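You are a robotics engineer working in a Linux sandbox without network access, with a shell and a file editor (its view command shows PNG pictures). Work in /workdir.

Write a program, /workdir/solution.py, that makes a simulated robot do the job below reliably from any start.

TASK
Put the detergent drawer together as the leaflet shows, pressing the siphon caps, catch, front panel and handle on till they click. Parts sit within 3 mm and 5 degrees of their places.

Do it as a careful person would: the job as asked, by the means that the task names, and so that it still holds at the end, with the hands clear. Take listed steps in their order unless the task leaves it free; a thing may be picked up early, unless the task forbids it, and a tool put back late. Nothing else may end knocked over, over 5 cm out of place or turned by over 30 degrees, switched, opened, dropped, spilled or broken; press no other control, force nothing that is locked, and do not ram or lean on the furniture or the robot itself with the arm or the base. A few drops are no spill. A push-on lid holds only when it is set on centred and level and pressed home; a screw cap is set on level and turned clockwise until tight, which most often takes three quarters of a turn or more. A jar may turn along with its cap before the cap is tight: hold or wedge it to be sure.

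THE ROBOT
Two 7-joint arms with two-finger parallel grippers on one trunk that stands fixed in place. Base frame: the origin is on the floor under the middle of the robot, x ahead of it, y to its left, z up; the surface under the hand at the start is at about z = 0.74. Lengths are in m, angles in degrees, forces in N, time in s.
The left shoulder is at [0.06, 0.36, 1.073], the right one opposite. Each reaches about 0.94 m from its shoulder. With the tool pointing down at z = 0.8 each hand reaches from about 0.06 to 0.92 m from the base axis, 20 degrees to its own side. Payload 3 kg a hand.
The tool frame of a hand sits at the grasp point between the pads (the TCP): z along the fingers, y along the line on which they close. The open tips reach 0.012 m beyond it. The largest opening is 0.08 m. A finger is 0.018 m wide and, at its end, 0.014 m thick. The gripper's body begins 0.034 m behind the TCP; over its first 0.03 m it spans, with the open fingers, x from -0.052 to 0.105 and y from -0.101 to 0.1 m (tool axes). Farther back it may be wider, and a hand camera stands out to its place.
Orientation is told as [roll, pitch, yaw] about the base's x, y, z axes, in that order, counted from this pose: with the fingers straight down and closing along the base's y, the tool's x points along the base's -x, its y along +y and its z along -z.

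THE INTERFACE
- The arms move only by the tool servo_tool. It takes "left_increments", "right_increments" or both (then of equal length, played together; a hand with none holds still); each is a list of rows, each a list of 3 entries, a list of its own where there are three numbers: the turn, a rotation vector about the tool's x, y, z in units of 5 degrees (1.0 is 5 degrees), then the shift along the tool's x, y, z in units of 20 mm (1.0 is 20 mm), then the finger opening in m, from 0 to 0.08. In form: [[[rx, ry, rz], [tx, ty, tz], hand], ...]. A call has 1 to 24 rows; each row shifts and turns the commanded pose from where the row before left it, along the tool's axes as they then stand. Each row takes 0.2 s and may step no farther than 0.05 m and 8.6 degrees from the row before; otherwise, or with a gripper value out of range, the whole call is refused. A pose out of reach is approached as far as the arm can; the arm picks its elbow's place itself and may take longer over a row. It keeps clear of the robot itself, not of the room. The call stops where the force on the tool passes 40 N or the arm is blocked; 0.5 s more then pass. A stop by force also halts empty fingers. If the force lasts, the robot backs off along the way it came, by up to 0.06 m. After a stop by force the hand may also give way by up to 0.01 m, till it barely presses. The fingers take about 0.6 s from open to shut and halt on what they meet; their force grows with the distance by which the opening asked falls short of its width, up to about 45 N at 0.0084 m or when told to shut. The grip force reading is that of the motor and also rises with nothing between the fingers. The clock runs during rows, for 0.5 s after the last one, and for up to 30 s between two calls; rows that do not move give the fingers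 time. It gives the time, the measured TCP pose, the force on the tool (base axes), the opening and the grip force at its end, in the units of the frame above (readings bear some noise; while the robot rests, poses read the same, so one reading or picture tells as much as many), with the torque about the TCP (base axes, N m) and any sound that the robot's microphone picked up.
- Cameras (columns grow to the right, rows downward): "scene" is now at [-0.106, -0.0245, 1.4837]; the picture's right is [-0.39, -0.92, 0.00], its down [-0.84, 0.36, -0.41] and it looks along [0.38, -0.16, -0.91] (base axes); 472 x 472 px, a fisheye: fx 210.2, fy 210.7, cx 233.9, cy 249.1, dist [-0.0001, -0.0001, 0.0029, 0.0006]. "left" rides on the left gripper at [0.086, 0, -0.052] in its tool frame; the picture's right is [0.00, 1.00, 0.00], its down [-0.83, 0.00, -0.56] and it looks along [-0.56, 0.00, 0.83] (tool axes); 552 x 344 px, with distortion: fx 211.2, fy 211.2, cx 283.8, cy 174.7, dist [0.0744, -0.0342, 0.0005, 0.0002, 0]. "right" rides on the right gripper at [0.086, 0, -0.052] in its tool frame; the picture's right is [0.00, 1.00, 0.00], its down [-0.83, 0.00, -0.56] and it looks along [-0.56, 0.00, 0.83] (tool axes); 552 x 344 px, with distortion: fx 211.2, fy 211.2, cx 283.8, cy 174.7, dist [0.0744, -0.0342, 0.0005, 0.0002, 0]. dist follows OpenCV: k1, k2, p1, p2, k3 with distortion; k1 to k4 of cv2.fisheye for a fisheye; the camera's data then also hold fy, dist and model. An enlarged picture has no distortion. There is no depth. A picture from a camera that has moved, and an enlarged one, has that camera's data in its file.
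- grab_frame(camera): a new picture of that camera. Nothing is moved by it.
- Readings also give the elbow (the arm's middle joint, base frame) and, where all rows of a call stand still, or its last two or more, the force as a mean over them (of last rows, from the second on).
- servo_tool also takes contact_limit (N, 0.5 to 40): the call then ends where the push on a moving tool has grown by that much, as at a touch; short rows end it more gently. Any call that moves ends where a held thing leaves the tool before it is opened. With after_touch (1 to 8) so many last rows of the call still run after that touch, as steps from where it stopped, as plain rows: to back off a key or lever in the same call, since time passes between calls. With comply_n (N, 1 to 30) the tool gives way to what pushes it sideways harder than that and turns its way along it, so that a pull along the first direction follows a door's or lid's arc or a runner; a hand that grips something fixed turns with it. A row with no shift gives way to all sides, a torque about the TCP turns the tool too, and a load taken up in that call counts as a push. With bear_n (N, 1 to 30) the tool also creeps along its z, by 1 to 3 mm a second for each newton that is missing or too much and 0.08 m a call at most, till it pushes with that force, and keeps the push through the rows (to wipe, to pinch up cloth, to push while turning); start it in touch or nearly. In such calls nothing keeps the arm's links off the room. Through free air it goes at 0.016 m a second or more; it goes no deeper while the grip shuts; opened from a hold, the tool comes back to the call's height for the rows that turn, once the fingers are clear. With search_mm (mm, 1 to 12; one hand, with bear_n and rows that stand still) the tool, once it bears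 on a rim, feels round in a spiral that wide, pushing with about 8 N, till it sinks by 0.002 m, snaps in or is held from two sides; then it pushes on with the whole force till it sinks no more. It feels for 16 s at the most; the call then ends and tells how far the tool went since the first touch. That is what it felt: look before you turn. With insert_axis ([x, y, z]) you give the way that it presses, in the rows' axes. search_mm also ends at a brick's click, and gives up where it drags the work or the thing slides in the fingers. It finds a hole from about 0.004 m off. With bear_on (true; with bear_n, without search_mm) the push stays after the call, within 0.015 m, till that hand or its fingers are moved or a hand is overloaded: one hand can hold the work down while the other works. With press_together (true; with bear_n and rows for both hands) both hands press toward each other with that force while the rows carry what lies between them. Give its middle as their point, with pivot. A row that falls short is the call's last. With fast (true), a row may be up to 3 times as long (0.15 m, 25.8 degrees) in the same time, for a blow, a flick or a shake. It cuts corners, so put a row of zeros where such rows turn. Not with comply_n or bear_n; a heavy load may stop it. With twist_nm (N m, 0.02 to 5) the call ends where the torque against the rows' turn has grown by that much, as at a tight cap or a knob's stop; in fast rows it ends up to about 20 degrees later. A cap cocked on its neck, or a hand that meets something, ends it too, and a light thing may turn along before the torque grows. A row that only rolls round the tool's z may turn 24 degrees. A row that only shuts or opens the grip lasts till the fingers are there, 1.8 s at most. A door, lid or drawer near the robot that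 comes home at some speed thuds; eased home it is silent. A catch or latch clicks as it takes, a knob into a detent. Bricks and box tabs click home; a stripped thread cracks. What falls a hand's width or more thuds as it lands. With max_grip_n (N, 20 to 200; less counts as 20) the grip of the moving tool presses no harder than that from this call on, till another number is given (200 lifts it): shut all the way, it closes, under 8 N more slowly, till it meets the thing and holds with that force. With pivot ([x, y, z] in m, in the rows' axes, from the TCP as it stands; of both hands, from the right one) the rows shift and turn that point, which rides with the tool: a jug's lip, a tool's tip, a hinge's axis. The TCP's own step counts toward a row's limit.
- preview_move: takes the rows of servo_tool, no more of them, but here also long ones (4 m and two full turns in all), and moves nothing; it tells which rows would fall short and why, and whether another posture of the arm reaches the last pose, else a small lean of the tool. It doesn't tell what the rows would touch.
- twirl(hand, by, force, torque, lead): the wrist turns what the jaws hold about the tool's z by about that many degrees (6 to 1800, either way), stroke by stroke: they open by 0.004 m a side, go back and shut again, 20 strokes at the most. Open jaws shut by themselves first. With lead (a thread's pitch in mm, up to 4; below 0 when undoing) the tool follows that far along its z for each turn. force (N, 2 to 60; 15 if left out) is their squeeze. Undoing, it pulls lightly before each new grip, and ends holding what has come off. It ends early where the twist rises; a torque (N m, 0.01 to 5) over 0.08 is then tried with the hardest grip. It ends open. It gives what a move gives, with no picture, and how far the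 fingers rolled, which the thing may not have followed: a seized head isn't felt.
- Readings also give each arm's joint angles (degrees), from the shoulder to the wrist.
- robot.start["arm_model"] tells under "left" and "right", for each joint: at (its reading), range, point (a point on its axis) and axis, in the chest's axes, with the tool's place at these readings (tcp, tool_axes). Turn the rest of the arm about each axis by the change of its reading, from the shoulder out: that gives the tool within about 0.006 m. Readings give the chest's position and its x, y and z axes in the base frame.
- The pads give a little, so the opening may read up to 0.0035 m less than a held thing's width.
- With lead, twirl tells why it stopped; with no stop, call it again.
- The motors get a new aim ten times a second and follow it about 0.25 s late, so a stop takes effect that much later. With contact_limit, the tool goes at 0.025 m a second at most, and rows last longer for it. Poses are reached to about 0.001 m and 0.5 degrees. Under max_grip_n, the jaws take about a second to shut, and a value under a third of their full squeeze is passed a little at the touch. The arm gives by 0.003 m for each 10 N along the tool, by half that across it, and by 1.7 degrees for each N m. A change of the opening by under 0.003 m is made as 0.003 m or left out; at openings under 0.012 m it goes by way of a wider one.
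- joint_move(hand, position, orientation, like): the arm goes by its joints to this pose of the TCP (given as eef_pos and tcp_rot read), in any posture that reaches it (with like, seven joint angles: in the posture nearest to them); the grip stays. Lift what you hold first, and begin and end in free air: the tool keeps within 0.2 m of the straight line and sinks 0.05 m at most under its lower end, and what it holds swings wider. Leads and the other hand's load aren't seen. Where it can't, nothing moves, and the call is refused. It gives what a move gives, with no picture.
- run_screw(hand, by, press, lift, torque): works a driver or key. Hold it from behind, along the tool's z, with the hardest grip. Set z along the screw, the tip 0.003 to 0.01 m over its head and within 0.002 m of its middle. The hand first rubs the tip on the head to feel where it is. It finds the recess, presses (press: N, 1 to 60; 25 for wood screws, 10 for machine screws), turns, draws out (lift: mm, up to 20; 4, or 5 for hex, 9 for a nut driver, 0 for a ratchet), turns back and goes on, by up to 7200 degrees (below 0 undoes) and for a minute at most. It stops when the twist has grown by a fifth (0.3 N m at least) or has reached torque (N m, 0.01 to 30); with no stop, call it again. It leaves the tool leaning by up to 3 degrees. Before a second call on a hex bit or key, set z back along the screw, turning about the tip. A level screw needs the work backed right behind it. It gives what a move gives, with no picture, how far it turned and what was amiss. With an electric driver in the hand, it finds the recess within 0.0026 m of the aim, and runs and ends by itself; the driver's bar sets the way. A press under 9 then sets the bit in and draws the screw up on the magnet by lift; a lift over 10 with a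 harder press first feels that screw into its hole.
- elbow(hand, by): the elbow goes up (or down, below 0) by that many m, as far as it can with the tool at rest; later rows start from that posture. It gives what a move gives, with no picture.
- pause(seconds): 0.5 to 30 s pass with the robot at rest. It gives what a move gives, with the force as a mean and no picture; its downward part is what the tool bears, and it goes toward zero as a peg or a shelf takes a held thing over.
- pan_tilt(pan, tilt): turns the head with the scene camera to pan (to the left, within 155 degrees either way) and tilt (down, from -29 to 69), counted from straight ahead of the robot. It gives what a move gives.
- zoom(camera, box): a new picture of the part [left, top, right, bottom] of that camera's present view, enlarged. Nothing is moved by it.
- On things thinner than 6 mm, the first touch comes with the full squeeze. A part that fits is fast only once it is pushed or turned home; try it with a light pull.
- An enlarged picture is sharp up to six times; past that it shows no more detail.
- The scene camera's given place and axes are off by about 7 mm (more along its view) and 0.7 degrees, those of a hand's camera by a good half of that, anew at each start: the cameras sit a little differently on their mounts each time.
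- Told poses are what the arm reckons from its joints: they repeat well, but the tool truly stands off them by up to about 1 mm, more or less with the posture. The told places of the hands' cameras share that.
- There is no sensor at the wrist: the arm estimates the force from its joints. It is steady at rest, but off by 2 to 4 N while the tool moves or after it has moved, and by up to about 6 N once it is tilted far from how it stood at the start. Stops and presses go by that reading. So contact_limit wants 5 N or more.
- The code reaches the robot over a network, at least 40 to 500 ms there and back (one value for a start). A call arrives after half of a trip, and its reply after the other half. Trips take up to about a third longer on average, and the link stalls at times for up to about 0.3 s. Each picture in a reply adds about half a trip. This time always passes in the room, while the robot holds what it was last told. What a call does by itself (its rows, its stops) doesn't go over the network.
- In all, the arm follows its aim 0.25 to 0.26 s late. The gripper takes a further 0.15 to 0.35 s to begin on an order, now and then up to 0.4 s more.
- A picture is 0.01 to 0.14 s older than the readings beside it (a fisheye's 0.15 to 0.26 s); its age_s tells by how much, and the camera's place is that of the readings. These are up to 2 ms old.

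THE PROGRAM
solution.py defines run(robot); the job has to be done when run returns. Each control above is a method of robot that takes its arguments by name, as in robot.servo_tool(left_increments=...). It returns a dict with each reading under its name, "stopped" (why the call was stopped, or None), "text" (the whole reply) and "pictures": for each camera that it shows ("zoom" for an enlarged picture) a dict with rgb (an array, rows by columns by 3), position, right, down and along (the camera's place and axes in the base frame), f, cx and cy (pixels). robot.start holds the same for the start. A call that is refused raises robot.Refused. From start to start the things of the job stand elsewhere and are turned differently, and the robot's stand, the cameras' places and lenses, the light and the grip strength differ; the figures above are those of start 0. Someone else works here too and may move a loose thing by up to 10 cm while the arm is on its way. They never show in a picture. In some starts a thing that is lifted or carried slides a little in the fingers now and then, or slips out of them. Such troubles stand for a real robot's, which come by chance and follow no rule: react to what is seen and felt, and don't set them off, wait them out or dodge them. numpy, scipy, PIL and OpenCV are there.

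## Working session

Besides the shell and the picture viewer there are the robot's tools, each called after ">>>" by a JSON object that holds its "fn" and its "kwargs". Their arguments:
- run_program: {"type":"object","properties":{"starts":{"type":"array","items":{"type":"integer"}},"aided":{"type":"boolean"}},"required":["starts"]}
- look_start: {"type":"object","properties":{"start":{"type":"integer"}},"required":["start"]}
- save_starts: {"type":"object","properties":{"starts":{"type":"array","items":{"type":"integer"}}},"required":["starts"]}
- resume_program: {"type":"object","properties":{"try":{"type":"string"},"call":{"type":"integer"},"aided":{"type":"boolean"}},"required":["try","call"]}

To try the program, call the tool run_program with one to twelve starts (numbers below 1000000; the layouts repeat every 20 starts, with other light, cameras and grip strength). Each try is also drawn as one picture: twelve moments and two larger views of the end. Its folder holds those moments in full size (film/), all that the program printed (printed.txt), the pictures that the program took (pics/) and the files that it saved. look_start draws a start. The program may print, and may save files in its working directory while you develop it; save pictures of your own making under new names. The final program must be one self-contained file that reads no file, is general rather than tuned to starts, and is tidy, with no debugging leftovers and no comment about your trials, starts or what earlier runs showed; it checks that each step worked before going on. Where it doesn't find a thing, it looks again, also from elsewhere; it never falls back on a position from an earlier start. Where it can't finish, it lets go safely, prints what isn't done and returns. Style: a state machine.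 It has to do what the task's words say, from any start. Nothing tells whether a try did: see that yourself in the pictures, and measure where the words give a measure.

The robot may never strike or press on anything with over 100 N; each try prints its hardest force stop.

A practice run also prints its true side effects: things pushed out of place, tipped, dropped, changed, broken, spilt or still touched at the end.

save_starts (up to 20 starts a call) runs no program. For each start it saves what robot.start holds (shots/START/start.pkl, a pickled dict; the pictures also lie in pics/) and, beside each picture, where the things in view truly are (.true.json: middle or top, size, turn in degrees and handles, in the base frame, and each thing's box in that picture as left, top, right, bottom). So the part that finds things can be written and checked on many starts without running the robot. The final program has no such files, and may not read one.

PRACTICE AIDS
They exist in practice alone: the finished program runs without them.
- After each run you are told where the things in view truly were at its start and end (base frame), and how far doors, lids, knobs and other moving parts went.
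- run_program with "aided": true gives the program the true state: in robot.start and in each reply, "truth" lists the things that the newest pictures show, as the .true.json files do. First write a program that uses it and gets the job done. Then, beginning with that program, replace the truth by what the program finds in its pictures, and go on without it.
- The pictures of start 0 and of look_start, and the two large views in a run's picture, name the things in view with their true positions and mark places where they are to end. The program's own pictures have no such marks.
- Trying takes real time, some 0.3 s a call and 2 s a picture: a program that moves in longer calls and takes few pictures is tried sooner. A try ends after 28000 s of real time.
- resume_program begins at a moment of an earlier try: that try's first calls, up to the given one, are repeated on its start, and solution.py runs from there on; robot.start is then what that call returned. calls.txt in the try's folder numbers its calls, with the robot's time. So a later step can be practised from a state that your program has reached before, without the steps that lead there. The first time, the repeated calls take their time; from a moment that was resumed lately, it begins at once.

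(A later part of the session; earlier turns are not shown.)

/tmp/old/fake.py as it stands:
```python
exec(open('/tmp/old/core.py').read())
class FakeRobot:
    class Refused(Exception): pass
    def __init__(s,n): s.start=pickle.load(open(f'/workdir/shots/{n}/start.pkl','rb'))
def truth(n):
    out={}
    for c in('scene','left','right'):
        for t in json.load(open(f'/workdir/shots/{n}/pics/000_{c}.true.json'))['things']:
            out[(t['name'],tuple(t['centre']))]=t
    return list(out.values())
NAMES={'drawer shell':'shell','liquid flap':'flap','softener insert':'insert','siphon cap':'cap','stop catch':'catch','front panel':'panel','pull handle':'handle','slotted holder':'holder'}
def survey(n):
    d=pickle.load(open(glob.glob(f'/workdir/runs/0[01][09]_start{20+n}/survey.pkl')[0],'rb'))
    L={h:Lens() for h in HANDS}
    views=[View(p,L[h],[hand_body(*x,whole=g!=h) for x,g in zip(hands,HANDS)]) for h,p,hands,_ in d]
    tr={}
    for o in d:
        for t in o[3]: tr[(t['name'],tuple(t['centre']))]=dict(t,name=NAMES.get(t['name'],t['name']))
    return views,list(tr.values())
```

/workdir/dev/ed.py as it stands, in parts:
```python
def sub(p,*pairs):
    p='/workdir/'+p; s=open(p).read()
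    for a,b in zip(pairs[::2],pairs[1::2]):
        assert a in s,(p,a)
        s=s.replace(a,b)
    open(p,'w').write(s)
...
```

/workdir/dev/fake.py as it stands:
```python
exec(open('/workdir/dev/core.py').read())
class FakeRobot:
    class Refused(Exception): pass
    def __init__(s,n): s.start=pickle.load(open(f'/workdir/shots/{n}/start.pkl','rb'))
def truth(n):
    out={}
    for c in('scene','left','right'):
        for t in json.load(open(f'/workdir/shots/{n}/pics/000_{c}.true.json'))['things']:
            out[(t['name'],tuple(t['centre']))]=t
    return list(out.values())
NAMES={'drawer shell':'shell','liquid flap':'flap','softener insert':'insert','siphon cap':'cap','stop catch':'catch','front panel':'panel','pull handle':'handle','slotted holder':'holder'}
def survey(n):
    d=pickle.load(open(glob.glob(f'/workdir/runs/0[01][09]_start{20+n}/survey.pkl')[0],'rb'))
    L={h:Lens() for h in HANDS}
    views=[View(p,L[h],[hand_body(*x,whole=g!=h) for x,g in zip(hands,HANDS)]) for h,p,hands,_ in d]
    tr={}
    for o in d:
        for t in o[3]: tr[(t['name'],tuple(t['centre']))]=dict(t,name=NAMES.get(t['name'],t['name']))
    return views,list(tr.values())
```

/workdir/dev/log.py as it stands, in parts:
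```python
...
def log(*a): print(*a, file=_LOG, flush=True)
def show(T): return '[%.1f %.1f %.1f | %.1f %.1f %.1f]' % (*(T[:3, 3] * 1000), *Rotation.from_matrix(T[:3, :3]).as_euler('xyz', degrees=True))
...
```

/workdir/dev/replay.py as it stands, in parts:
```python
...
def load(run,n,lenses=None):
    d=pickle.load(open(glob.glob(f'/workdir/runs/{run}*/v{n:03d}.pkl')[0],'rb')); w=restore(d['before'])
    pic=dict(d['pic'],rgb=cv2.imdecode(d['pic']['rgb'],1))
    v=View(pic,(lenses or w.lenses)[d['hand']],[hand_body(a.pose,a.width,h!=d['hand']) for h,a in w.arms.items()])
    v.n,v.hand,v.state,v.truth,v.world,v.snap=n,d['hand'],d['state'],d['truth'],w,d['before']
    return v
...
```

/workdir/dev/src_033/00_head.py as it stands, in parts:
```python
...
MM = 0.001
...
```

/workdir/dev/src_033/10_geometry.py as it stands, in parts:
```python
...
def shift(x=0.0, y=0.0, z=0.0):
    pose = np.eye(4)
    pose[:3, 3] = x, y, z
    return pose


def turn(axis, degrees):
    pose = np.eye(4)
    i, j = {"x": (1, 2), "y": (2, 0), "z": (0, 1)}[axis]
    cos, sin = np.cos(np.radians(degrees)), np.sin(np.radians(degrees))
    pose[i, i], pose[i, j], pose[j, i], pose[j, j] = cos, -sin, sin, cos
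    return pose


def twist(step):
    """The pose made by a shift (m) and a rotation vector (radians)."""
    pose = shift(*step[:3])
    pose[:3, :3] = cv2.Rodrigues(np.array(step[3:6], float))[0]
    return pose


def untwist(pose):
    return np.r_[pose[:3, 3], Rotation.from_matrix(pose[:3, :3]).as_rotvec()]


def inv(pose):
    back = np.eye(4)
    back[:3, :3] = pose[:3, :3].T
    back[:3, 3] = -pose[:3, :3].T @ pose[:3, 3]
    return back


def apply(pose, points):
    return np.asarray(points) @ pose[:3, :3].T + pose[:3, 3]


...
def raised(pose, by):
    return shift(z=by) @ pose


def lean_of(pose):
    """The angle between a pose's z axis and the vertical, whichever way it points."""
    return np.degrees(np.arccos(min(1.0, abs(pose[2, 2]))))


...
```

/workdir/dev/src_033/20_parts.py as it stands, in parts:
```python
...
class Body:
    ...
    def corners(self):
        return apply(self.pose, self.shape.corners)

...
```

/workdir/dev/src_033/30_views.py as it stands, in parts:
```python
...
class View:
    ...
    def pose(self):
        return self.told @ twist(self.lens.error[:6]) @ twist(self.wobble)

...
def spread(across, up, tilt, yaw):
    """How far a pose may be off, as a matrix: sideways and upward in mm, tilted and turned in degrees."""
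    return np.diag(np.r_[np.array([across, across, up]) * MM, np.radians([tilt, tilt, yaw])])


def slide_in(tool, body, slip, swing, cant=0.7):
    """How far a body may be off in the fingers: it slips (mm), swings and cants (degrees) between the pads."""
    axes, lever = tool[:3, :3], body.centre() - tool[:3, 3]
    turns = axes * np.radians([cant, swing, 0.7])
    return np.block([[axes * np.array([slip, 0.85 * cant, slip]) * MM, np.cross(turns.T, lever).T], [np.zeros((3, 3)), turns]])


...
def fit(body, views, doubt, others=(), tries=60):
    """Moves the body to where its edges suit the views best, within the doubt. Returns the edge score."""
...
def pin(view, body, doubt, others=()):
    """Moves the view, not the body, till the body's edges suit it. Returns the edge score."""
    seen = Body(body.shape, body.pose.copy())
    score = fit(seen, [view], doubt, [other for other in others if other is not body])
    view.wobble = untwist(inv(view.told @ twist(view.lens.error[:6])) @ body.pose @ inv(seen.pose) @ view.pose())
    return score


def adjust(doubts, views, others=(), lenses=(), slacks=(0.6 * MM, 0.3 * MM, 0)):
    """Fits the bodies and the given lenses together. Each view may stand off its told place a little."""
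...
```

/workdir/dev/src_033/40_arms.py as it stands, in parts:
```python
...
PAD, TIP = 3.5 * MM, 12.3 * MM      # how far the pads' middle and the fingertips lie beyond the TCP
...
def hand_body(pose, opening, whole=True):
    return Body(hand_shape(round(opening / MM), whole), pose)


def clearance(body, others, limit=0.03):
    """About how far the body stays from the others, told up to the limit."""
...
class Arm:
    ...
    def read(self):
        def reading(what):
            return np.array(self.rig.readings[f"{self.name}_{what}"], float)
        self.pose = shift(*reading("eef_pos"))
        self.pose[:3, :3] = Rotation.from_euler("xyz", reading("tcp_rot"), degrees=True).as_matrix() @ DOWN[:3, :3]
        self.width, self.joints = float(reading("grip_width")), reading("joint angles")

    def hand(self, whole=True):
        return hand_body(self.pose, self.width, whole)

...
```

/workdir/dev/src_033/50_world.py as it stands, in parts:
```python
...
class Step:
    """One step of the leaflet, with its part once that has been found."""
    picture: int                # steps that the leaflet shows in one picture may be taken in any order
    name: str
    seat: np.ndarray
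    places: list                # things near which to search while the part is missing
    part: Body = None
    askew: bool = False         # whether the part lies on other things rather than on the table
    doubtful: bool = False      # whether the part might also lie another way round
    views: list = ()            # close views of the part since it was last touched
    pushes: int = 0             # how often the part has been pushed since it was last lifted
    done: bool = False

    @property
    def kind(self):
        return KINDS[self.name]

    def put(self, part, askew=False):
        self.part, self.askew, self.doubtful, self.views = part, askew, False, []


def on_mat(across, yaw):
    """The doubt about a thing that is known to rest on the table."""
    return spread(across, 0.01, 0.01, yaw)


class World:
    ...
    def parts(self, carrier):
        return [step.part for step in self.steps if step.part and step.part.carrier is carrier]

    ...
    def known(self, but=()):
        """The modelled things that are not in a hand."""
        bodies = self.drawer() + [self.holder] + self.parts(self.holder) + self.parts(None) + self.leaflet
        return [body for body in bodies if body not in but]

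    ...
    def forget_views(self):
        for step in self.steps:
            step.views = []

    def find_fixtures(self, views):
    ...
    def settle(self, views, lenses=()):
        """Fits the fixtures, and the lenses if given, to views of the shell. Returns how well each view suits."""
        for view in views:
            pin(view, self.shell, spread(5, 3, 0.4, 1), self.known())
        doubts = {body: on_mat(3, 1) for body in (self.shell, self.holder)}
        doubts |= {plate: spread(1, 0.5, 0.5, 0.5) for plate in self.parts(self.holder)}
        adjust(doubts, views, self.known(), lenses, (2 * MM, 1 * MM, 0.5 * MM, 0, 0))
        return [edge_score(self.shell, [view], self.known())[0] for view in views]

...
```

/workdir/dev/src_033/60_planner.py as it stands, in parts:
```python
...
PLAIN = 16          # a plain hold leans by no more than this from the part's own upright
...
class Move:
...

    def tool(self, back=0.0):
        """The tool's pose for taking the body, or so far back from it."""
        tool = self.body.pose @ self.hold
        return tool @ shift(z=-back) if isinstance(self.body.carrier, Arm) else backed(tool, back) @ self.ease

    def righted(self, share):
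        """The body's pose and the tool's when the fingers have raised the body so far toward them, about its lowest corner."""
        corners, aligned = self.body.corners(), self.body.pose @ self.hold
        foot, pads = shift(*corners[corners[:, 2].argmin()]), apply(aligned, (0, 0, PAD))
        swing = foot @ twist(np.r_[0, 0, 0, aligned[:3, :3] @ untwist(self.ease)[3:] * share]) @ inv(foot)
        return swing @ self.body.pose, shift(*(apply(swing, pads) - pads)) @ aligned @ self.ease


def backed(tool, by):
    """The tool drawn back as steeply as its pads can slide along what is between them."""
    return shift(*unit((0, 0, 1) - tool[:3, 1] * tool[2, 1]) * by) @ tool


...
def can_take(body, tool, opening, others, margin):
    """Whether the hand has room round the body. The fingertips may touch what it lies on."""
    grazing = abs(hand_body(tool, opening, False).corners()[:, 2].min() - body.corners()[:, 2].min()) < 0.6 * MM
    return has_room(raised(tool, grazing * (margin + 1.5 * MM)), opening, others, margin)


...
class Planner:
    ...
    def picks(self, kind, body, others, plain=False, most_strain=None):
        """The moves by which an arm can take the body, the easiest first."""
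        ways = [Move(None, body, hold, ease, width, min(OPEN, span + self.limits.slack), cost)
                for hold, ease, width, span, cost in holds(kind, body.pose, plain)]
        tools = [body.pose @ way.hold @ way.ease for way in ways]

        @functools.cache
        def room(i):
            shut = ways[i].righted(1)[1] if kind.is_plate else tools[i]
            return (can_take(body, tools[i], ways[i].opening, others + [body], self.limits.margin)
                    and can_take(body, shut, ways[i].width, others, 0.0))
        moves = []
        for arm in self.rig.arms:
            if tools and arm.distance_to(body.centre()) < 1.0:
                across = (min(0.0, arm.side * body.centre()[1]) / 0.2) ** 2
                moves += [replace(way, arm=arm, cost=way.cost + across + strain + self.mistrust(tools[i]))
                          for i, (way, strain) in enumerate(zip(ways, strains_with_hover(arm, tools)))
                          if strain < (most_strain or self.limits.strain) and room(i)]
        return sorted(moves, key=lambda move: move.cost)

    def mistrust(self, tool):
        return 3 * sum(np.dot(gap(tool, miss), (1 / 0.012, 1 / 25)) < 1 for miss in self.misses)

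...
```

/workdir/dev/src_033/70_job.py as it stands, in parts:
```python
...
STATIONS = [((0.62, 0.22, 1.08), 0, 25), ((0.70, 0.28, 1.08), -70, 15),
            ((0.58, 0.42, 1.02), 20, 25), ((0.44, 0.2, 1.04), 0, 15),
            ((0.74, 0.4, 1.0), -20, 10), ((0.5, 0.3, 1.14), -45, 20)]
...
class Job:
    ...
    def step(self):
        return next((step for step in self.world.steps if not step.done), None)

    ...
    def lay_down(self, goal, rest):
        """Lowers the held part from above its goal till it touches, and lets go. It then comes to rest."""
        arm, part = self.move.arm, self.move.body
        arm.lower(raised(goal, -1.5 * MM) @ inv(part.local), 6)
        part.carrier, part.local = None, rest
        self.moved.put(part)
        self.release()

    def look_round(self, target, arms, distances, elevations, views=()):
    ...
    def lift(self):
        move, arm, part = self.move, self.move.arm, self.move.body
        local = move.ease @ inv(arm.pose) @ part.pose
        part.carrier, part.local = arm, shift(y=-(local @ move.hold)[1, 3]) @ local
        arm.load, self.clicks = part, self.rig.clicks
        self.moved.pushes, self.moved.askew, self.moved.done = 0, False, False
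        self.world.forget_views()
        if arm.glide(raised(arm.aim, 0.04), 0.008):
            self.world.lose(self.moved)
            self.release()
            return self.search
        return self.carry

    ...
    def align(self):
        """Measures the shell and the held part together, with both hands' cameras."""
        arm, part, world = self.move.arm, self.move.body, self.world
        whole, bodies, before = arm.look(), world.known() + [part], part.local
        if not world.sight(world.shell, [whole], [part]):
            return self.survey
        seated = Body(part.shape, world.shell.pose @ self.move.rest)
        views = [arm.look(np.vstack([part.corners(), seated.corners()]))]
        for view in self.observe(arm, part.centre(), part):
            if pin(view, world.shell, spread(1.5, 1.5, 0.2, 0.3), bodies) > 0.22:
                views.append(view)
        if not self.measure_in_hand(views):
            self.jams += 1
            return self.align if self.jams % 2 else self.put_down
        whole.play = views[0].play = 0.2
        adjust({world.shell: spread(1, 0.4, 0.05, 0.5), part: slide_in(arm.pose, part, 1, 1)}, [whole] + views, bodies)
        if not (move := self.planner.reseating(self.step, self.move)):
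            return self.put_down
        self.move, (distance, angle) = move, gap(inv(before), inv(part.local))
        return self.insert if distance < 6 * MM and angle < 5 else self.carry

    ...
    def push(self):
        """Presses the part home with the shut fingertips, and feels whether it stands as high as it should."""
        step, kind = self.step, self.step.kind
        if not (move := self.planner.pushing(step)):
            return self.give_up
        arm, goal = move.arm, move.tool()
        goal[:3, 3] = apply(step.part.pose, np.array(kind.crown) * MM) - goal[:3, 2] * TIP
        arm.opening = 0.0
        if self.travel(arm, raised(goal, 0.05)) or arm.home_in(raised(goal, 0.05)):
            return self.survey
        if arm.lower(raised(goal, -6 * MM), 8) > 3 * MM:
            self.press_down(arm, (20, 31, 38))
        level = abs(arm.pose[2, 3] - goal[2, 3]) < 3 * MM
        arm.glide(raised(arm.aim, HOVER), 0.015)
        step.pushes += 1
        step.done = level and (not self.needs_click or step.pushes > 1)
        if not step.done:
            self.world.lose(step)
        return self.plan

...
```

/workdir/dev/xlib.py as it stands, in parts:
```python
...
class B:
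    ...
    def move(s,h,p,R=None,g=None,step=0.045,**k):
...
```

```bash
cd /workdir && for r in 022_start112 022_start114 022_start117 033_start158 030_start146 030_start147; do echo $r; awk '/^INSERT insert/{f=1} /^(CARRY|PRESS|LET_GO)/{if(f)print "   ->" $1; f=0} f' runs/$r/log.txt | grep -E "servo|part at|->" | cut -c1-90 | tr '\n' ' ' | sed "s/{'contact_limit': 8}//g; s/  */ /g; s/->/\n   ->/g"; echo; done; echo; sed -n '/^PLAN catch/,/^PLAN panel/p' runs/033_start156/log.txt | grep -vE "fit catch.*(1[3-9]\.[0-9] .* .*\]$)" | grep -E "INSERT|servo|part at|in hand|home|move" | cut -c1-130
```

```text
022_start112
 c203 r servo z73.7 F [ 1.2 -1. 1. ] w3.0 c204 r servo z72.8 F [-1.1 1.9 -1.6] w3.0 stopped in row 3 : part at [0.5 0.8 53.9 | 0.3 -0.2 0.0] 
   ->CARRY c216 r servo z88.7 F [ 0. 0.2 -0.3] w3.0 stopped in row 24 : part at [-0.7 -0.5 54.7 | 0.0 0.3 -0.2] 
   ->CARRY c225 r servo z78.3 F [-0.9 -0.5 0.4] w3.0 c226 r servo z68.2 F [-2.4 0. 0.8] w3.0 stopped in row 6 : part at [-1.0 1.3 2.0 | -0.0 0.1 0.2] 
   ->PRESS 
022_start114
 c198 r servo z71.9 F [-1.2 0.1 -1. ] w3.4 c199 r servo z67.7 F [-2.9 1.9 -0.5] w3.4 stopped in row 5 : part at [-0.5 -0.1 54.0 | -0.1 -0.0 -0.0] 
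   ->CARRY c206 r servo z72.9 F [-2.8 0.3 -0.3] w3.4 c207 r servo z67.3 F [-1.8 1.1 1.8] w3.4 stopped in row 6 : part at [-1.2 0.5 54.3 | 0.3 -0.0 0.1] 
   ->CARRY c216 r servo z73.1 F [-3.6 -1.2 0.1] w3.4 c217 r servo z61.5 F [-1.7 -1.6 5.3] w3.4 part at [-2.1 -1.1 1.9 | -0.0 0.1 0.1] 
   ->PRESS 
022_start117
 c168 r servo z72.3 F [-1. -0.1 -0.8] w3.4 c169 r servo z65.2 F [-1.3 -1.1 -0.4] w3.4 stopped in row 6 : part at [-0.3 0.7 53.8 | 0.1 0.0 0.1] 
   ->CARRY c177 r servo z70.4 F [-0.9 -0.3 0.1] w3.4 c178 r servo z61.2 F [-1. -0.8 0.9] w3.4 stopped in row 6 : part at [1.5 0.0 1.8 | -0.2 0.1 0.1] 
   ->PRESS 
033_start158
 c170 r servo z78.7 F [ 0.1 -1. 0.1] w3.1 c171 r servo z68.5 F [ 0.8 -0.4 1. ] w3.1 stopped in row 7 : part at [-0.1 -1.0 53.8 | -0.3 -0.1 -0.3] 
   ->CARRY c178 r servo z75.0 F [0.7 0. 0.1] w3.1 c179 r servo z65.1 F [0.6 0.2 1.5] w3.1 stopped in row 6 : part at [0.9 -0.4 2.3 | 0.0 -0.2 -0.0] 
   ->PRESS 
030_start146
 c265 r servo z73.0 F [ 0.1 0.6 -0.4] w3.2 c266 r servo z64.8 F [ 0.5 -0.6 1.3] w3.2 stopped in row 6 : part at [0.0 0.0 53.9 | -0.1 -0.1 -0.1] 
   ->CARRY c273 r servo z73.8 F [-0.7 1. 0.7] w3.2 c274 r servo z64.6 F [ 0. -1.2 5.1] w3.2 part at [-0.6 0.7 1.3 | 0.1 0.2 -0.1] 
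   ->PRESS 
030_start147
 c281 r servo z74.6 F [-1. 0.1 -1.9] w3.1 c282 r servo z65.8 F [0.4 0.6 0.8] w3.1 stopped in row 6 : part at [-0.3 0.0 53.8 | 0.1 0.3 0.1] 
   ->CARRY c289 r servo z74.5 F [-0.3 1.3 -0.6] w3.1 c290 r servo z65.8 F [-2.4 0.8 6. ] w3.1 part at [0.5 0.2 1.8 | 0.0 0.1 0.1] 
   ->PRESS 

    move right catch [610.0 -182.7 742.4 | 0.0 10.0 90.0] pick [704.2 -238.2 757.4 | 180.0 30.0 -80.0] w16 cost 8.3 early 0
    move right catch seat pick [701.5 -229.4 763.4 | 180.0 0.0 -80.9] w16 cost 0.2 early 0
    c185 r servo {'contact_limit': 8} z23.4 F [ 0.8 -1.7  0.3] w27.9 
    in hand [0.7 0.2 -1.0 | 0.0 0.0 0.1] shell [677.7 23.6 740.2 | -0.0 -0.1 92.8]
INSERT catch c192 t367 v46
    home 2 [0.1 0.8 -0.2 | 0.2 -0.2 0.1]
    c195 r servo {'contact_limit': 8} z72.2 F [2.  0.6 0.6] w15.5 stopped in row 14 : 
    part at [-0.3 -0.7 24.7 | 0.2 0.2 -0.1]
    in hand [0.1 0.1 -1.9 | -0.0 -0.2 0.0] shell [677.8 24.0 740.6 | -0.1 -0.1 92.8]
INSERT catch c200 t374 v49
    home 1 [0.1 0.1 0.5 | 0.1 -0.4 0.1]
    c202 r servo {'contact_limit': 8} z71.8 F [ 2.1 -1.   0.8] w15.5 stopped in row 14 : 
    part at [0.3 0.0 25.5 | 0.2 0.1 -0.0]
    in hand [0.4 0.1 -1.3 | -0.1 -0.1 0.3] shell [677.8 24.0 740.3 | -0.0 -0.1 92.8]
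INSERT catch c207 t382 v52
    home 1 [-0.7 -0.0 -0.5 | 0.2 -0.2 -0.2]
    c209 r servo {'contact_limit': 8} z72.0 F [ 0.3 -1.6 -1.3] w15.5 stopped in row 14 : 
    part at [-1.3 -0.3 25.4 | 0.2 0.1 0.2]
    in hand [0.3 0.2 -2.4 | 0.0 -0.1 0.2] shell [678.0 24.1 740.6 | -0.1 -0.1 92.7]
INSERT catch c214 t390 v55
    home 3 [0.4 0.4 0.1 | -0.2 -0.2 0.2]
    c218 r servo {'contact_limit': 8} z58.5 F [ 2.1 -3.   0.1] w15.5 stopped in row 19 : 
    part at [1.1 0.6 4.0 | -0.2 0.2 -0.2]
    c219 r servo {'contact_limit': 20} z57.5 F [ 2.3 -4.2 -0.1] w15.5 stopped in row 8 :  heard: snap
    part at [1.3 0.2 3.0 | -0.2 0.1 -0.1]
```

```bash
cd /workdir && cat > dev/t_cant.py <<'EOF'
"""in-hand plate fits with loose and tight priors"""
exec(open('/workdir/dev/replay.py').read())
for d in sorted(glob.glob('/workdir/runs/'+sys.argv[1]+'*')):
    run=d.split('/')[-1]; L=open(d+'/log.txt').read(); seen=set()
    for m in re.finditer(r'ALIGN (flap|long divider|short divider|panel) c\d+ t\d+ v(\d+)\n    fit shell.*\n    fit shell.*\n',L):
        name,n=m[1],int(m[2])
        if name in seen: continue
        seen.add(name)
        vs=[load(run,n+k) for k in (1,2,3)]; w=vs[2].world
        for v in vs: v.lens=w.lenses[v.hand]
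        arm=w.arms[vs[0].hand]; part=next(s.part for s in w.steps if s.part and s.part.carrier is arm); bodies=w.known()+[part]
        pin(vs[2],w.shell,spread(1.5,1.5,0.2,0.3),bodies); start=part.pose; out=[]
        for cant in (0.7,0.2):
            best=None
            for slip,swing in ((1.5,2),(5,12)):
                part.pose=start
                D=slide_in(arm.pose,part,slip,swing,0.7); 
                if cant<0.5: D[:,3]*=cant/0.7; D[:,5]*=cant/0.7
                s=fit(part,vs[1:],D,w.known())
                if best is None or s-0.01*slip>best[0]: best=(s-0.01*slip,part.pose)
            T=inv(arm.pose)@best[1]@inv(start)@arm.pose
            low=apply(inv(arm.pose)@best[1],[(-0.04,0,0),(0.04,0,0)])[:,1]*1e3
            out.append('%.2f %s low y %s'%(best[0],show(T),low.round(1)))
        print(run[-3:],name[:5],vs[0].hand[0],' || '.join(out),flush=True)
EOF
timeout 550 python3 dev/t_cant.py 033 2>&1 | tail -50
```

```text
148 long  r 0.48 [-0.4 1.1 9.7 | 0.70 0.98 0.31] low y [0.2 0.5] || 0.46 [-0.4 0.9 9.6 | 0.17 0.93 0.21] low y [0.6 0.8]
148 flap r 0.66 [-3.9 0.3 -0.4 | 0.28 -0.02 0.29] low y [-0.3  0.2] || 0.66 [-3.8 0.4 -0.5 | 0.05 -0.11 0.04] low y [0.1 0.3]
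148 short r 0.55 [-0.2 1.0 -1.3 | -0.07 0.15 -0.16] low y [1.  1.1] || 0.57 [-0.2 1.0 -1.3 | 0.04 0.19 0.02] low y [0.7 1. ]
148 panel r 0.55 [0.3 0.2 -0.3 | -0.12 0.36 0.05] low y [0.2 0.3] || 0.55 [0.3 0.2 -0.3 | -0.04 0.37 0.01] low y [0.1 0.2]
149 long  l 0.53 [1.5 -1.4 -0.6 | -0.80 -0.42 0.53] low y [ 0.  -0.8] || 0.51 [1.4 -1.2 -0.7 | -0.20 -0.39 0.43] low y [-0.5 -1.1]
149 flap l 0.61 [-0.4 -0.2 -0.8 | -0.51 0.16 -0.34] low y [0.3 0.3] || 0.60 [-0.6 -0.3 -1.0 | -0.13 0.07 -0.06] low y [ 0.  -0.3]
149 short r 0.49 [-0.2 0.2 -1.3 | 0.11 -0.13 -0.11] low y [0.1 0.1] || 0.49 [-0.1 0.2 -1.3 | 0.05 -0.14 -0.03] low y [0.1 0.2]
149 panel l 0.59 [1.8 0.0 0.0 | -0.13 0.30 0.44] low y [ 0.2 -0.2] || 0.58 [1.7 0.1 -0.0 | -0.08 0.28 0.37] low y [ 0.1 -0.1]
150 long  l 0.49 [1.1 -0.6 0.2 | -1.20 -0.35 0.10] low y [0.6 0.5] || 0.49 [1.1 -0.3 0.1 | -0.31 -0.35 0.10] low y [-0.  -0.1]
150 flap l 0.65 [-1.3 -0.7 -1.0 | -0.66 0.23 -0.52] low y [-0.3  0.2] || 0.61 [-1.1 -0.7 -1.1 | -0.24 0.14 -0.25] low y [-0.6 -0.4]
150 short l 0.41 [-1.1 -0.4 -0.2 | -0.46 -0.43 -0.24] low y [-0.   0.1] || 0.39 [-1.1 -0.4 -0.2 | -0.08 -0.27 -0.03] low y [-0.3 -0.4]
150 panel l 0.54 [1.2 -0.5 5.7 | -0.47 -0.05 -0.05] low y [-0.3 -0.5] || 0.54 [1.2 -0.5 5.7 | -0.17 -0.08 -0.09] low y [-0.7 -0.8]
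151 long  l 0.48 [0.8 -1.1 -0.2 | -0.93 -0.03 0.06] low y [-0.2  0. ] || 0.46 [0.8 -0.9 -0.3 | -0.23 -0.05 -0.03] low y [-0.7 -0.5]
151 flap l 0.64 [0.4 -0.4 -0.5 | -0.34 0.55 -0.55] low y [-0.3  0.5] || 0.64 [0.4 -0.5 -0.7 | -0.04 0.45 -0.10] low y [-0.4 -0.3]
151 short l 0.51 [0.9 -0.4 -0.6 | -0.28 -0.52 -0.31] low y [-0.5 -0. ] || 0.51 [0.9 -0.5 -0.6 | -0.05 -0.54 -0.03] low y [-0.5 -0.5]
151 panel l 0.54 [-0.2 -0.5 -0.4 | -0.18 0.42 -0.05] low y [-0.5 -0.5] || 0.54 [-0.2 -0.5 -0.5 | -0.06 0.43 -0.05] low y [-0.6 -0.6]
152 long  l 0.50 [0.9 0.4 7.0 | -0.26 0.08 -0.49] low y [0.3 0.7] || 0.49 [0.9 0.4 7.0 | -0.09 0.02 -0.31] low y [0.2 0.4]
152 flap l 0.53 [0.2 -0.8 -0.5 | -0.07 -0.05 -0.05] low y [-0.6 -0.6] || 0.53 [0.2 -0.8 -0.5 | -0.03 -0.06 -0.02] low y [-0.6 -0.6]
152 short l 0.53 [-0.2 -0.5 0.7 | -0.03 0.17 0.10] low y [-0.6 -0.5] || 0.53 [-0.2 -0.5 0.7 | -0.02 0.16 0.03] low y [-0.6 -0.4]
152 panel l 0.58 [1.7 -0.7 -0.3 | -0.11 -0.36 -0.06] low y [-0.6 -0.8] || 0.57 [1.7 -0.7 -0.4 | -0.05 -0.37 -0.05] low y [-0.6 -0.8]
153 long  l 0.53 [9.3 0.5 -0.8 | 0.25 -0.19 -0.04] low y [0.4 0.4] || 0.53 [9.3 0.5 -0.8 | 0.13 -0.20 -0.05] low y [0.4 0.5]
153 flap l 0.50 [7.6 1.2 -0.1 | -1.72 0.83 -0.84] low y [1.9 3. ] || 0.45 [7.9 0.9 -0.7 | -0.15 0.30 0.03] low y [0.7 0.7]
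153 short l 0.45 [7.0 1.0 -0.3 | 0.13 -0.09 -0.33] low y [0.8 1.3] || 0.48 [7.1 1.1 -0.2 | 0.04 -0.19 -0.01] low y [1.2 1.2]
153 panel l 0.54 [7.3 -0.0 -0.8 | -0.23 -0.13 0.12] low y [0.3 0.2] || 0.54 [7.3 0.0 -0.8 | -0.13 -0.13 0.09] low y [0.2 0.2]
154 long  l 0.49 [0.3 0.5 0.8 | -0.97 0.42 0.06] low y [1.2 1.2] || 0.47 [0.2 0.7 0.7 | -0.28 0.39 0.07] low y [0.7 0.7]
154 flap l 0.59 [-1.8 0.1 -0.9 | -0.36 0.19 -0.70] low y [0.1 0.9] || 0.57 [-1.7 -0.1 -1.2 | -0.01 0.06 -0.14] low y [-0.1 -0. ]
154 short l 0.57 [0.1 0.0 -0.5 | 0.01 0.66 -0.09] low y [-0.1 -0. ] || 0.59 [0.1 0.0 -0.6 | 0.01 0.52 -0.02] low y [-0.  -0.1]
154 panel l 0.54 [1.9 0.8 -0.5 | -1.24 0.27 -0.25] low y [1.5 1.9] || 0.48 [2.0 0.5 -0.7 | -0.44 0.29 -0.21] low y [0.7 0.8]
155 long  l 0.55 [0.4 -1.1 4.6 | -0.66 0.10 -0.44] low y [-0.7 -0.1] || 0.53 [0.5 -1.0 4.6 | -0.21 0.06 -0.31] low y [-1.  -0.6]
155 flap l 0.62 [-0.6 -1.0 -1.0 | 0.40 0.11 -0.60] low y [-1.  -1.7] || 0.60 [-0.5 -1.2 -0.9 | 0.21 0.20 -0.31] low y [-1.2 -1.5]
155 short l 0.56 [-1.5 -1.1 -2.1 | 0.09 0.32 -0.19] low y [-1.1 -1.4] || 0.56 [-1.4 -1.2 -2.1 | 0.05 0.32 -0.06] low y [-1.2 -1.4]
155 panel l 0.56 [0.8 -0.9 -0.3 | -0.20 0.17 -0.18] low y [-0.8 -0.2] || 0.56 [0.8 -0.9 -0.3 | -0.10 0.19 -0.14] low y [-0.9 -0.4]
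156 long  l 0.48 [-3.1 -0.4 -0.2 | 0.08 0.17 0.46] low y [ 0.1 -0.4] || 0.48 [-3.2 -0.3 -0.1 | 0.01 0.25 0.19] low y [ 0.  -0.1]
156 flap l 0.54 [0.6 1.2 -1.3 | -0.39 -0.37 0.12] low y [1.5 1.7] || 0.55 [0.5 1.2 -1.4 | -0.00 -0.41 0.15] low y [1.1 1.3]
156 short l 0.53 [-2.4 1.1 -0.6 | -0.17 -0.27 0.35] low y [1.4 1. ] || 0.52 [-2.4 1.2 -0.6 | -0.09 -0.25 0.10] low y [1.2 1.2]
157 long  l 0.54 [-0.9 0.4 -0.1 | -0.46 -0.09 -0.06] low y [1.1 1. ] || 0.54 [-0.9 0.5 -0.1 | -0.19 -0.09 -0.03] low y [1.  0.9]
157 flap l 0.57 [1.2 -0.1 -1.1 | -0.39 0.09 -0.66] low y [0.1 0.6] || 0.63 [1.3 -0.3 -1.3 | -0.02 -0.08 -0.13] low y [-0.1 -0.3]
157 short l 0.57 [0.7 -0.5 -0.0 | 0.05 0.12 -0.08] low y [-0.5 -0.3] || 0.57 [0.7 -0.6 -0.0 | 0.03 0.12 -0.03] low y [-0.5 -0.3]
158 long  l 0.44 [0.6 0.2 -0.1 | -0.40 0.19 0.26] low y [0.5 0.4] || 0.44 [0.6 0.4 -0.0 | -0.14 0.22 0.16] low y [0.4 0.4]
158 flap l 0.48 [-0.3 -1.2 -1.4 | 0.76 -0.05 0.22] low y [-1.7 -2.1] || 0.52 [-0.1 -1.1 -0.9 | -0.02 0.09 -0.10] low y [-1.1 -1. ]
158 panel l 0.53 [0.3 -1.5 -1.1 | 0.41 0.19 -0.28] low y [-1.9 -1.6] || 0.53 [0.2 -1.6 -1.1 | 0.22 0.21 -0.23] low y [-1.7 -1.5]
159 long  l 0.57 [1.3 -0.1 3.0 | 0.03 -0.22 0.01] low y [-0.4 -0.4] || 0.57 [1.3 -0.1 3.0 | 0.01 -0.22 0.01] low y [-0.4 -0.4]
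159 flap l 0.57 [2.3 1.2 -1.1 | -0.26 -0.12 -0.12] low y [1.5 1.6] || 0.56 [2.3 1.2 -1.1 | -0.05 -0.12 0.00] low y [1.4 1.3]
159 short l 0.45 [3.5 0.5 0.7 | -0.53 -0.26 -0.03] low y [0.8 0.9] || 0.46 [3.5 0.5 0.6 | -0.08 -0.32 0.02] low y [0.4 0.4]
159 panel l 0.52 [2.5 0.8 9.9 | -0.58 -0.59 0.07] low y [1.5 1.3] || 0.50 [2.4 0.7 9.8 | -0.13 -0.45 -0.02] low y [1.  0.9]
```

```bash
cd /workdir && sed -n 1,32p runs/033_start154/log.txt | cut -c1-220; echo ...; sed -n '/^HAND_OVER panel/,/^PLAN handle/p' runs/033_start156/log.txt | cut -c1-200 | grep -v "fit panel" | head -60;  echo ...; sed -n '/^PLAN catch/,/^SEARCH catch/p' runs/033_start148/log.txt | cut -c1-200 | head -40
```

```text
SURVEY long divider c0 t0 v0
    settle [0.4  0.29 0.3  0.37] wobble [0.82 0.55 0.81 0.55]
    settle [0.4  0.3  0.31 0.37 0.43 0.35 0.31 0.41] wobble [0.64 0.2  0.7  0.24 0.53 0.71 0.03 0.37]
    lens [array([ 0.6 , -0.04,  1.13,  0.38,  0.44,  0.07]), array([-4.05, -2.59,  5.42, -0.25,  0.27, -0.33])] shell [830.3 -85.5 740.0 | -0.0 -0.0 -5.7] [[611, 10], [606, -156], [656, -439], [573, -322], [726, -310]]
    cpu 12
PLAN long divider c20 t48 v8
    move right None [730.3 34.5 740.0 | -0.0 -0.0 -5.7] pick [744.3 -157.3 788.5 | -180.0 -0.0 -95.7] w3 cost 0.0 early 0
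APPROACH long divider c20 t48 v8
    fit shell [9] 0.45 [0.6 0.4 -0.6 | 0.1 0.1 0.0]
GRASP long divider c22 t55 v9
    c24 r servo {'contact_limit': 8} z47.2 F [ 0.7  0.7 -1.2] w15.5 
    shut w0.0
    ! missed w0.0
PLAN long divider c27 t64 v9
    move right None [730.9 34.8 739.4 | 0.1 0.1 -5.6] pick [749.4 -112.3 788.0 | 179.9 0.1 -95.6] w3 cost 0.0 early 0
APPROACH long divider c27 t64 v9
    fit shell [10] 0.08 [10.2 5.6 0.1 | 0.0 -0.0 -3.1]
SURVEY long divider c29 t67 v10
    settle [0.37 0.32 0.29 0.32] wobble [0.53 0.37 0.45 0.35]
    lens [array([ 0.6 , -0.04,  1.13,  0.38,  0.44,  0.07]), array([-4.05, -2.59,  5.42, -0.25,  0.27, -0.33])] shell [853.9 -15.1 740.0 | 0.0 -0.0 -5.4] [[611, 11], [606, -156], [656, -439], [573, -323], [728, -310]]
    cpu 6
PLAN long divider c37 t82 v14
    move right None [733.9 44.9 740.0 | 0.0 -0.0 -5.4] pick [768.2 -87.3 788.5 | -180.0 0.0 -95.4] w3 cost 0.0 early 0
APPROACH long divider c37 t82 v14
    fit shell [15] 0.44 [0.4 0.3 -0.5 | 0.0 0.0 0.0]
GRASP long divider c39 t93 v15
    c41 r servo {'contact_limit': 8} z47.7 F [ 0.2  0.9 -0.7] w15.0 
    shut w2.7
SLIDE long divider c42 t99 v15
    fit shell [16] 0.49 [-0.1 -0.3 -0.6 | 0.0 0.0 0.3]
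PLAN long divider c46 t107 v16
    move left long divider seat pick [667.0 301.9 812.0 | -179.4 0.3 109.4] w3 cost 0.2 early 0
...
HAND_OVER panel c301 t595 v72
    home 3 [-0.2 -0.1 -0.1 | 0.1 -0.0 -0.2]
    c309 r servo {'contact_limit': 8} z241.2 F [ 0. -2.  1.] w19.2 
    shut w6.8
LIFT panel c315 t620 v74
CARRY panel c316 t622 v74
ALIGN panel c318 t627 v74
    fit shell [75] 0.40 [0.7 1.9 0.2 | 0.0 -0.1 0.3]
    posture off left 37 [-11.3  24.7  37.2 119.8 -30.3  31.3  26.6]
    fit shell [77] 0.73 [1.6 -1.2 -0.6 | -0.0 -0.2 -0.1]
    in hand [-0.1 0.1 -3.2 | -0.1 0.8 -0.1] shell [677.6 23.1 739.8 | 0.0 -0.2 93.3]
INSERT panel c323 t632 v77
    home 1 [-0.0 0.1 -0.1 | -0.1 -0.1 -0.1]
    c325 r servo {'contact_limit': 8} z122.8 F [ 0.  -0.2 -0.7] w6.8 
    c326 r servo {'contact_limit': 8} z116.6 F [ 0.3 -1.   0. ] w6.8 
    c327 r servo {'contact_limit': 8} z116.2 F [ 0.4 -1.7 -1.1] w6.8 
    c328 r servo {'contact_limit': 8} z115.2 F [ 0.7 -0.4 -0.1] w6.8 
    c329 r servo {'contact_limit': 8} z109.2 F [-0.4 -0.6 -0.5] w6.8 
    c330 r servo {'contact_limit': 8} z72.3 F [-2.7 -1.6  5.6] w6.8 
    part at [-0.1 0.7 2.5 | -0.0 -0.6 0.3]
PRESS panel c330 t644 v77
    c331 r servo {'contact_limit': 20} z71.4 F [ 0.3 -0.9  1.3] w6.8 stopped in row 13 : 
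    c332 r servo {'contact_limit': 31} z70.4 F [-6.3 -5.  25.9] w6.8 
    part at [1.7 -7.0 4.5 | -0.6 -1.9 0.8]
LET_GO panel c333 t652 v77
PUSH panel c335 t654 v77
    posture off right 44 [ 22.8 -33.9 -42.5 147.4 -24.4  61.3  -2.8]
    posture off left 43 [  1.4  69.6  40.3  52.6 -27.3  60.8 -57.5]
    home 3 [0.5 0.5 -0.7 | -0.1 -0.2 0.3]
    c343 l servo {'contact_limit': 8} z71.0 F [-0.2  0.4  1.5] w0.0 stopped in row 22 : 
    c344 l servo {'contact_limit': 20} z70.1 F [-3.2  2.1  4.1] w0.0 stopped in row 13 :  heard: snap
PLAN panel c345 t678 v77
SEARCH panel c345 t678 v77
    find panel [78, 79, 80, 81] [795.  30. 760.] ('[807.7 30.3 742.4 | 0.1 -0.0 94.0]', array([804.,  30., 780.]), 'tilt 0') truth [([0.804, 0.029, 0.78], 94.0, 0)]
    ! at seat
    cpu 13
PLAN panel c358 t704 v81
PUSH panel c358 t704 v81
    home 3 [0.3 0.6 0.1 | -0.2 -0.3 -0.2]
    c363 l servo {'contact_limit': 8} z70.0 F [-1.8  1.4  1.2] w0.0 stopped in row 23 : 
PLAN handle c364 t730 v81
...
PLAN catch c207 t442 v49
    move right catch [550.0 -62.7 741.4 | 10.0 0.0 180.0] pick [460.7 -417.3 757.4 | 180.0 -45.0 75.0] w28 cost 9.4 early 0
APPROACH catch c207 t442 v49
    fit catch [50] 0.64 [-0.8 -0.0 -0.3 | -0.0 2.2 -0.0]
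    fit catch [50] 0.50 [0.8 0.0 1.9 | 0.0 -7.3 -0.0]
    fit catch [50] 0.49 [1.2 -0.0 2.3 | 0.0 -2.4 -0.0]
    fit catch [50] 0.50 [1.2 0.0 0.3 | 0.0 -2.4 0.0]
    fit catch [50] 0.64 [0.1 -0.0 -0.6 | -0.0 2.2 -0.0]
GRASP catch c210 t451 v50
    c213 r servo {'contact_limit': 8} z17.6 F [-1.2  0.7 -0.3] w40.0 
    shut w27.2
LIFT catch c214 t458 v50
CARRY catch c215 t460 v50
SET_DOWN catch c218 t473 v50
    fit catch [51] 0.64 [0.7 0.0 0.3 | -0.0 -0.1 0.1]
    fit catch [51] 0.67 [0.3 -5.3 0.3 | 0.2 0.0 0.0]
    fit catch [51] 0.68 [0.3 -5.5 0.3 | 0.3 0.0 0.0]
    fit catch [51] 0.62 [-6.3 -3.6 0.8 | -1.1 10.5 -10.2]
    fit catch [51] 0.63 [7.8 -3.4 1.1 | -1.1 -10.5 10.1]
PUT_DOWN catch c219 t473 v51
    c220 r servo {} z82.5 F [-0.5  0.9  0.2] w0.0 stopped in row 11 : the held thing left the tool; the commanded pose is now the measured one
DROPPED catch c221 t478 v51
SEARCH catch c222 t480 v51
PLAN catch c233 t506 v55
    move right catch [549.3 -28.8 740.7 | 5.0 0.0 30.0] pick [520.1 9.1 757.4 | -180.0 30.0 -89.8] w28 cost 7.0 early 0
APPROACH catch c233 t506 v55
    fit catch [56] 0.75 [-0.5 -0.0 0.3 | 0.0 0.6 0.0]
    fit catch [56] 0.65 [0.1 -0.0 -0.7 | -0.0 0.7 -0.0]
    fit catch [56] 0.53 [-1.1 0.0 -0.3 | -0.0 0.7 -0.0]
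    fit catch [56] 0.51 [0.7 0.0 0.5 | 0.0 0.7 0.0]
    fit catch [56] 0.75 [-0.4 -0.0 -0.3 | 0.0 0.3 0.0]
GRASP catch c236 t523 v56
    c238 r servo {'contact_limit': 8} z17.1 F [-0.8  0.4 -1.3] w40.0 
    shut w27.5
LIFT catch c239 t530 v56
CARRY catch c240 t532 v56
SET_DOWN catch c242 t538 v56
    fit catch [57] 0.51 [-0.6 -0.4 -0.9 | -2.5 -0.0 -0.1]
    fit catch [57] 0.53 [-0.5 -0.7 -4.0 | -2.7 -0.1 -0.1]
    fit catch [57] 0.52 [-0.3 -0.8 -5.1 | -2.5 -0.0 -0.1]
```

```bash
cd /workdir && cat > /tmp/e.py <<'EOF'
exec(open('/workdir/dev/ed.py').read())
sub('src/50_world.py',
'''        doubts = {body: on_mat(3, 1) for body in (self.shell, self.holder)}
        doubts |= {plate: spread(1, 0.5, 0.5, 0.5) for plate in self.parts(self.holder)}
        adjust(doubts, views, self.known(), lenses, (2 * MM, 1 * MM, 0.5 * MM, 0, 0))
''',
'''        stands = {plate: plate.local for plate in self.parts(self.holder)}
        doubts = {body: on_mat(3, 1) for body in (self.shell, self.holder)} | dict.fromkeys(stands, spread(1, 0.5, 0.5, 0.5))
        adjust(doubts, views, self.known(), lenses, (2 * MM, 1 * MM, 0.5 * MM, 0, 0))
        if stands:      # The plates show where the holder stands more surely than its own flat outline does.
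            self.holder.pose = self.holder.pose @ shift(*np.median([plate.local - stands[plate] for plate in stands], 0)[:2, 3])
        for plate, stand in stands.items():
            plate.local = stand
''')
sub('src/60_planner.py',
'''            return (can_take(body, tools[i], ways[i].opening, others + [body], self.limits.margin)
                    and can_take(body, shut, ways[i].width, others, 0.0))
''',
'''            coming = (hand_body(backed(tools[i], by), ways[i].opening, False) for by in (0.015, 0.03, 0.045))
            return (can_take(body, tools[i], ways[i].opening, others + [body], self.limits.margin)
                    and can_take(body, shut, ways[i].width, others, 0.0) and self.misses_at(tools[i]) < 2
                    and (lean_of(tools[i]) < PLAIN or all(clearance(fingers, others + [body], MM) > 0 for fingers in coming)))
''',
'''strain + self.mistrust(tools[i]))''','''strain + 3 * self.misses_at(tools[i]))''',
'''    def mistrust(self, tool):
        return 3 * sum(''','''    def misses_at(self, tool):
        return sum(''',
'''    def righted(self, share):''','''    def square_up(self):
        """A thin part can only slide and swing between the flat pads: takes any cant out of its pose."""
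        slip = untwist(self.body.local @ self.hold) * (1, 1, 1, 0, 1, 0)
        self.body.local = twist(slip) @ inv(self.hold)

    def righted(self, share):''')
sub('src/30_views.py',
'''def slide_in(tool, body, slip, swing, cant=0.7):''','''def slide_in(tool, body, slip, swing, cant):''',
'''    turns = axes * np.radians([cant, swing, 0.7])
    return np.block([[axes * np.array([slip, 0.85 * cant, slip]) * MM,''','''    turns = axes * np.radians([cant, swing, min(cant, 0.7)])
    return np.block([[axes * np.array([slip, max(0.6, 0.85 * cant), slip]) * MM,''')
sub('src/70_job.py',
'''        arm, part = self.move.arm, self.move.body
        start, found = part.pose, [(0.2, part.pose)]
        for slip, swing, cant in ((1.5, 2, 0), (5, 12, 0), (10, 30, 0), (3, 5, -16), (3, 5, 16)):
            part.pose = arm.pose @ turn("x", cant) @ inv(arm.pose) @ start
            score = fit(part, views, slide_in(arm.pose, part, slip, swing, 0.7 + abs(cant) / 4), self.world.known())
''','''        move, arm, part = self.move, self.move.arm, self.move.body
        guesses = [(1.5, 2, 0), (5, 12, 0), (10, 30, 0)]
        if move.is_thin:
            move.square_up()
        else:
            guesses += [(3, 5, -16), (3, 5, 16)]
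        start, found = part.pose, [(0.2, part.pose)]
        for slip, swing, cant in guesses:
            part.pose = arm.pose @ turn("x", cant) @ inv(arm.pose) @ start
            score = fit(part, views, slide_in(arm.pose, part, slip, swing, move.play + abs(cant) / 4), self.world.known())
''',
'''slide_in(arm.pose, part, 1, 1)}''','''slide_in(arm.pose, part, 1, 1, self.move.play)}''',
'''        goal[:3, 3] = apply(step.part.pose, np.array(kind.crown) * MM) - goal[:3, 2] * TIP
''','''        crown = apply(step.part.pose, np.array(kind.crown) * MM)
        goal[:3, 3] = crown - goal[:3, 2] * TIP
        goal = raised(goal, crown[2] - hand_body(goal, 0.0, False).corners()[:, 2].min())
''',
'''        views = []
        for position, yaw, pitch in STATIONS:''','''        views, self.planner.misses = [], []
        for position, yaw, pitch in STATIONS:''')
sub('src/60_planner.py',
'''    def tool(self, back=0.0):''','''    @property
    def is_thin(self):
        return self.width < 0.01

    @property
    def play(self):
        """By how many degrees the body may be canted between the pads."""
        return 0.2 if self.is_thin else 0.7

    def tool(self, back=0.0):''')
EOF
python3 /tmp/e.py && grep -n "slide_in\|mistrust" src/*.py dev/*.py | cut -c1-150; python3 dev/build.py dev/log.py && cat dev/t_plan.py | head -40; timeout 300 python3 dev/t_case.py 033_start157:s132_slide:5 033_start157:s122_plan:5
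```

```text
src/30_views.py:208:def slide_in(tool, body, slip, swing, cant):
src/70_job.py:146:            score = fit(part, views, slide_in(arm.pose, part, slip, swing, move.play + abs(cant) / 4), self.world.known())
src/70_job.py:368:        adjust({world.shell: spread(1, 0.4, 0.05, 0.5), part: slide_in(arm.pose, part, 1, 1, self.move.play)}, [whole] + views, bodi
dev/t_cant.py:17:                D=slide_in(arm.pose,part,slip,swing,0.7); 
2519 lines
exec(open('/workdir/dev/fake.py').read())
def load_world(n):
    d=pickle.load(open(f'/workdir/dev/worlds/{n}.pkl','rb')); _,tr=survey(n)
    w=World(); w.table=d['table']; w.leaflet=[Body(SHAPES['leaflet'],p) for p in d['leaflet']]
    T={t['name']:t for t in tr}
    w.shell.pose=on_table(*T['shell']['centre'][:2],T['shell']['yaw'])@shift(0,.0035,0); w.holder.pose=on_table(*T['holder']['centre'][:2],T['holder']['yaw'])
    caps=[t for t in tr if t['name']=='cap']
    for s,p in zip(w.steps,d['parts']):
        if s.kind.stand is None:
            t=T[s.name] if s.name!='cap' else min(caps,key=lambda t:np.hypot(*(p[:2,3]-t['centre'][:2])))
            if s.name=='cap' or t['tilt']>5:
                b=Body(s.kind.shape,p); b.pose=shift(*(t['centre'][:2]-b.centre()[:2]))@p; s.part=b
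            else: s.part=Body(s.kind.shape,on_table(*t['centre'][:2],t['yaw']))
    w.table.clutter=[c for c in w.table.clutter if all(np.linalg.norm((c.centre()-s.part.centre())[:2])>0.05 for s in w.steps)]
    return w
def simulate(n,w,verbose=False):
    rig=Rig(FakeRobot(n)); P=Planner(rig,w); out=[]; t0=time.time()
    for s in w.steps:
        for k in range(6):
            t1=time.time(); m=P.plan(s)
            if m is None: out.append('FAIL '+s.name); break
            body=m.body
            if body is w.shell: out.append('SLIDE(%s %.0f,%.0f,%.0f %.0fs)'%(m.arm.name[0],*((m.goal-w.shell.pose)[:2,3]*100),heading(inv(w.shell.pose)@m.goal),time.time()-t1))
            elif body is not s.part: out.append('CLEAR')
            tag=m.arm.name[0].upper()+'%.0f'%lean_of(body.pose@m.hold)
            if m.then: out.append('HAND(%s %.0f/%.0f)'%(tag,lean_of(m.goal@m.hold),lean_of(m.goal@m.then.hold))); body.pose=m.goal; m=m.then; tag=m.arm.name[0].upper()
            if m.goal is None:
                s.part.carrier=w.shell; s.part.local=m.rest; s.done=True
                out.append('%s:%s>%.0f'%(s.name[:3],tag,lean_of(s.part.pose@m.hold))+('(%.1f)'%m.cost if m.cost>1.5 else '')); break
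            if body is not w.shell: out.append('[%s>%.0f %.2f,%.2f]'%(tag,lean_of(m.goal@m.hold),*m.rest[:2,3]))
            body.pose=m.rest
        if not s.done: s.part.carrier=w.shell; s.part.local=s.seat; s.done=True
    return ' '.join(out)+' %.0fs'%(time.time()-t0)
if __name__=='__main__':
    for n in (map(int,sys.argv[1:]) if len(sys.argv)>1 else range(20)):
        print(n,simulate(n,load_world(n)),flush=True)
033_start157:s132_slide:5 insert insert l w62 lean 52 ease 0 hold [0.0 32.8 41.1 | -180.00 -52.50 -90.00] down [760.0 0.0 740.0 | 0.00 0.00 0.00] TIGHT 7s
033_start157:s122_plan:5 insert insert l w62 lean 52 ease 0 hold [0.0 32.8 41.1 | -180.00 -52.50 -90.00] down [580.0 -330.0 740.0 | 0.00 0.00 60.00] TIGHT 9s
```

```bash
cd /workdir && grep -E -A8 "^PLAN insert" runs/022_start117/log.txt | grep -E "move|shut" | cut -c1-200; (timeout 570 python3 dev/t_plan.py 0 1 2 3 4 5 6 7 8 9 > /tmp/tp1.txt 2>&1 &) ; timeout 560 python3 dev/t_plan.py 10 11 12 13 14 15 16 17 18 19 > /tmp/tp2.txt 2>&1; sleep 5; cat /tmp/tp1.txt /tmp/tp2.txt > /tmp/tpn.txt; diff <(sed 's/ [0-9]*s$//; s/ [0-9]*s)/)/g' /tmp/tp.txt) <(sed 's/ [0-9]*s$//; s/ [0-9]*s)/)/g' /tmp/tpn.txt); awk '{print $NF}' /tmp/tpn.txt | tr '\n' ' '
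```

```text
    move right insert [640.0 -420.0 740.0 | 0.0 0.0 60.0] pick [858.8 19.6 800.3 | 180.0 -37.5 10.0] w36 cost 7.5 early 0
    move left insert [580.0 -330.0 740.0 | 0.0 0.0 -60.0] pick [879.9 41.6 800.7 | 180.0 30.0 164.0] w36 cost 11.4 early 0
    move right insert seat pick [580.0 -330.0 798.0 | -180.0 0.0 -150.0] w4 cost 0.2 early 0
18c18
< 17 lon:L0>0 fla:L0>0 sho:L0>0 cap:R0>0 cap:R0>0 SLIDE(r -6,4,0) [L45>45 0.79,0.00] ins:R8>8 cat:R0>0 pan:L0>0 han:R0>0
---
> 17 lon:L0>0 fla:L0>0 sho:L0>0 cap:R0>0 cap:R0>0 FAIL insert cat:R0>0 pan:L8>8 han:R0>0
3s 2s 4s 5s 2s 3s 6s 4s 4s 5s 3s 5s 6s 2s 4s 2s 4s 27s 93s 3s 
```

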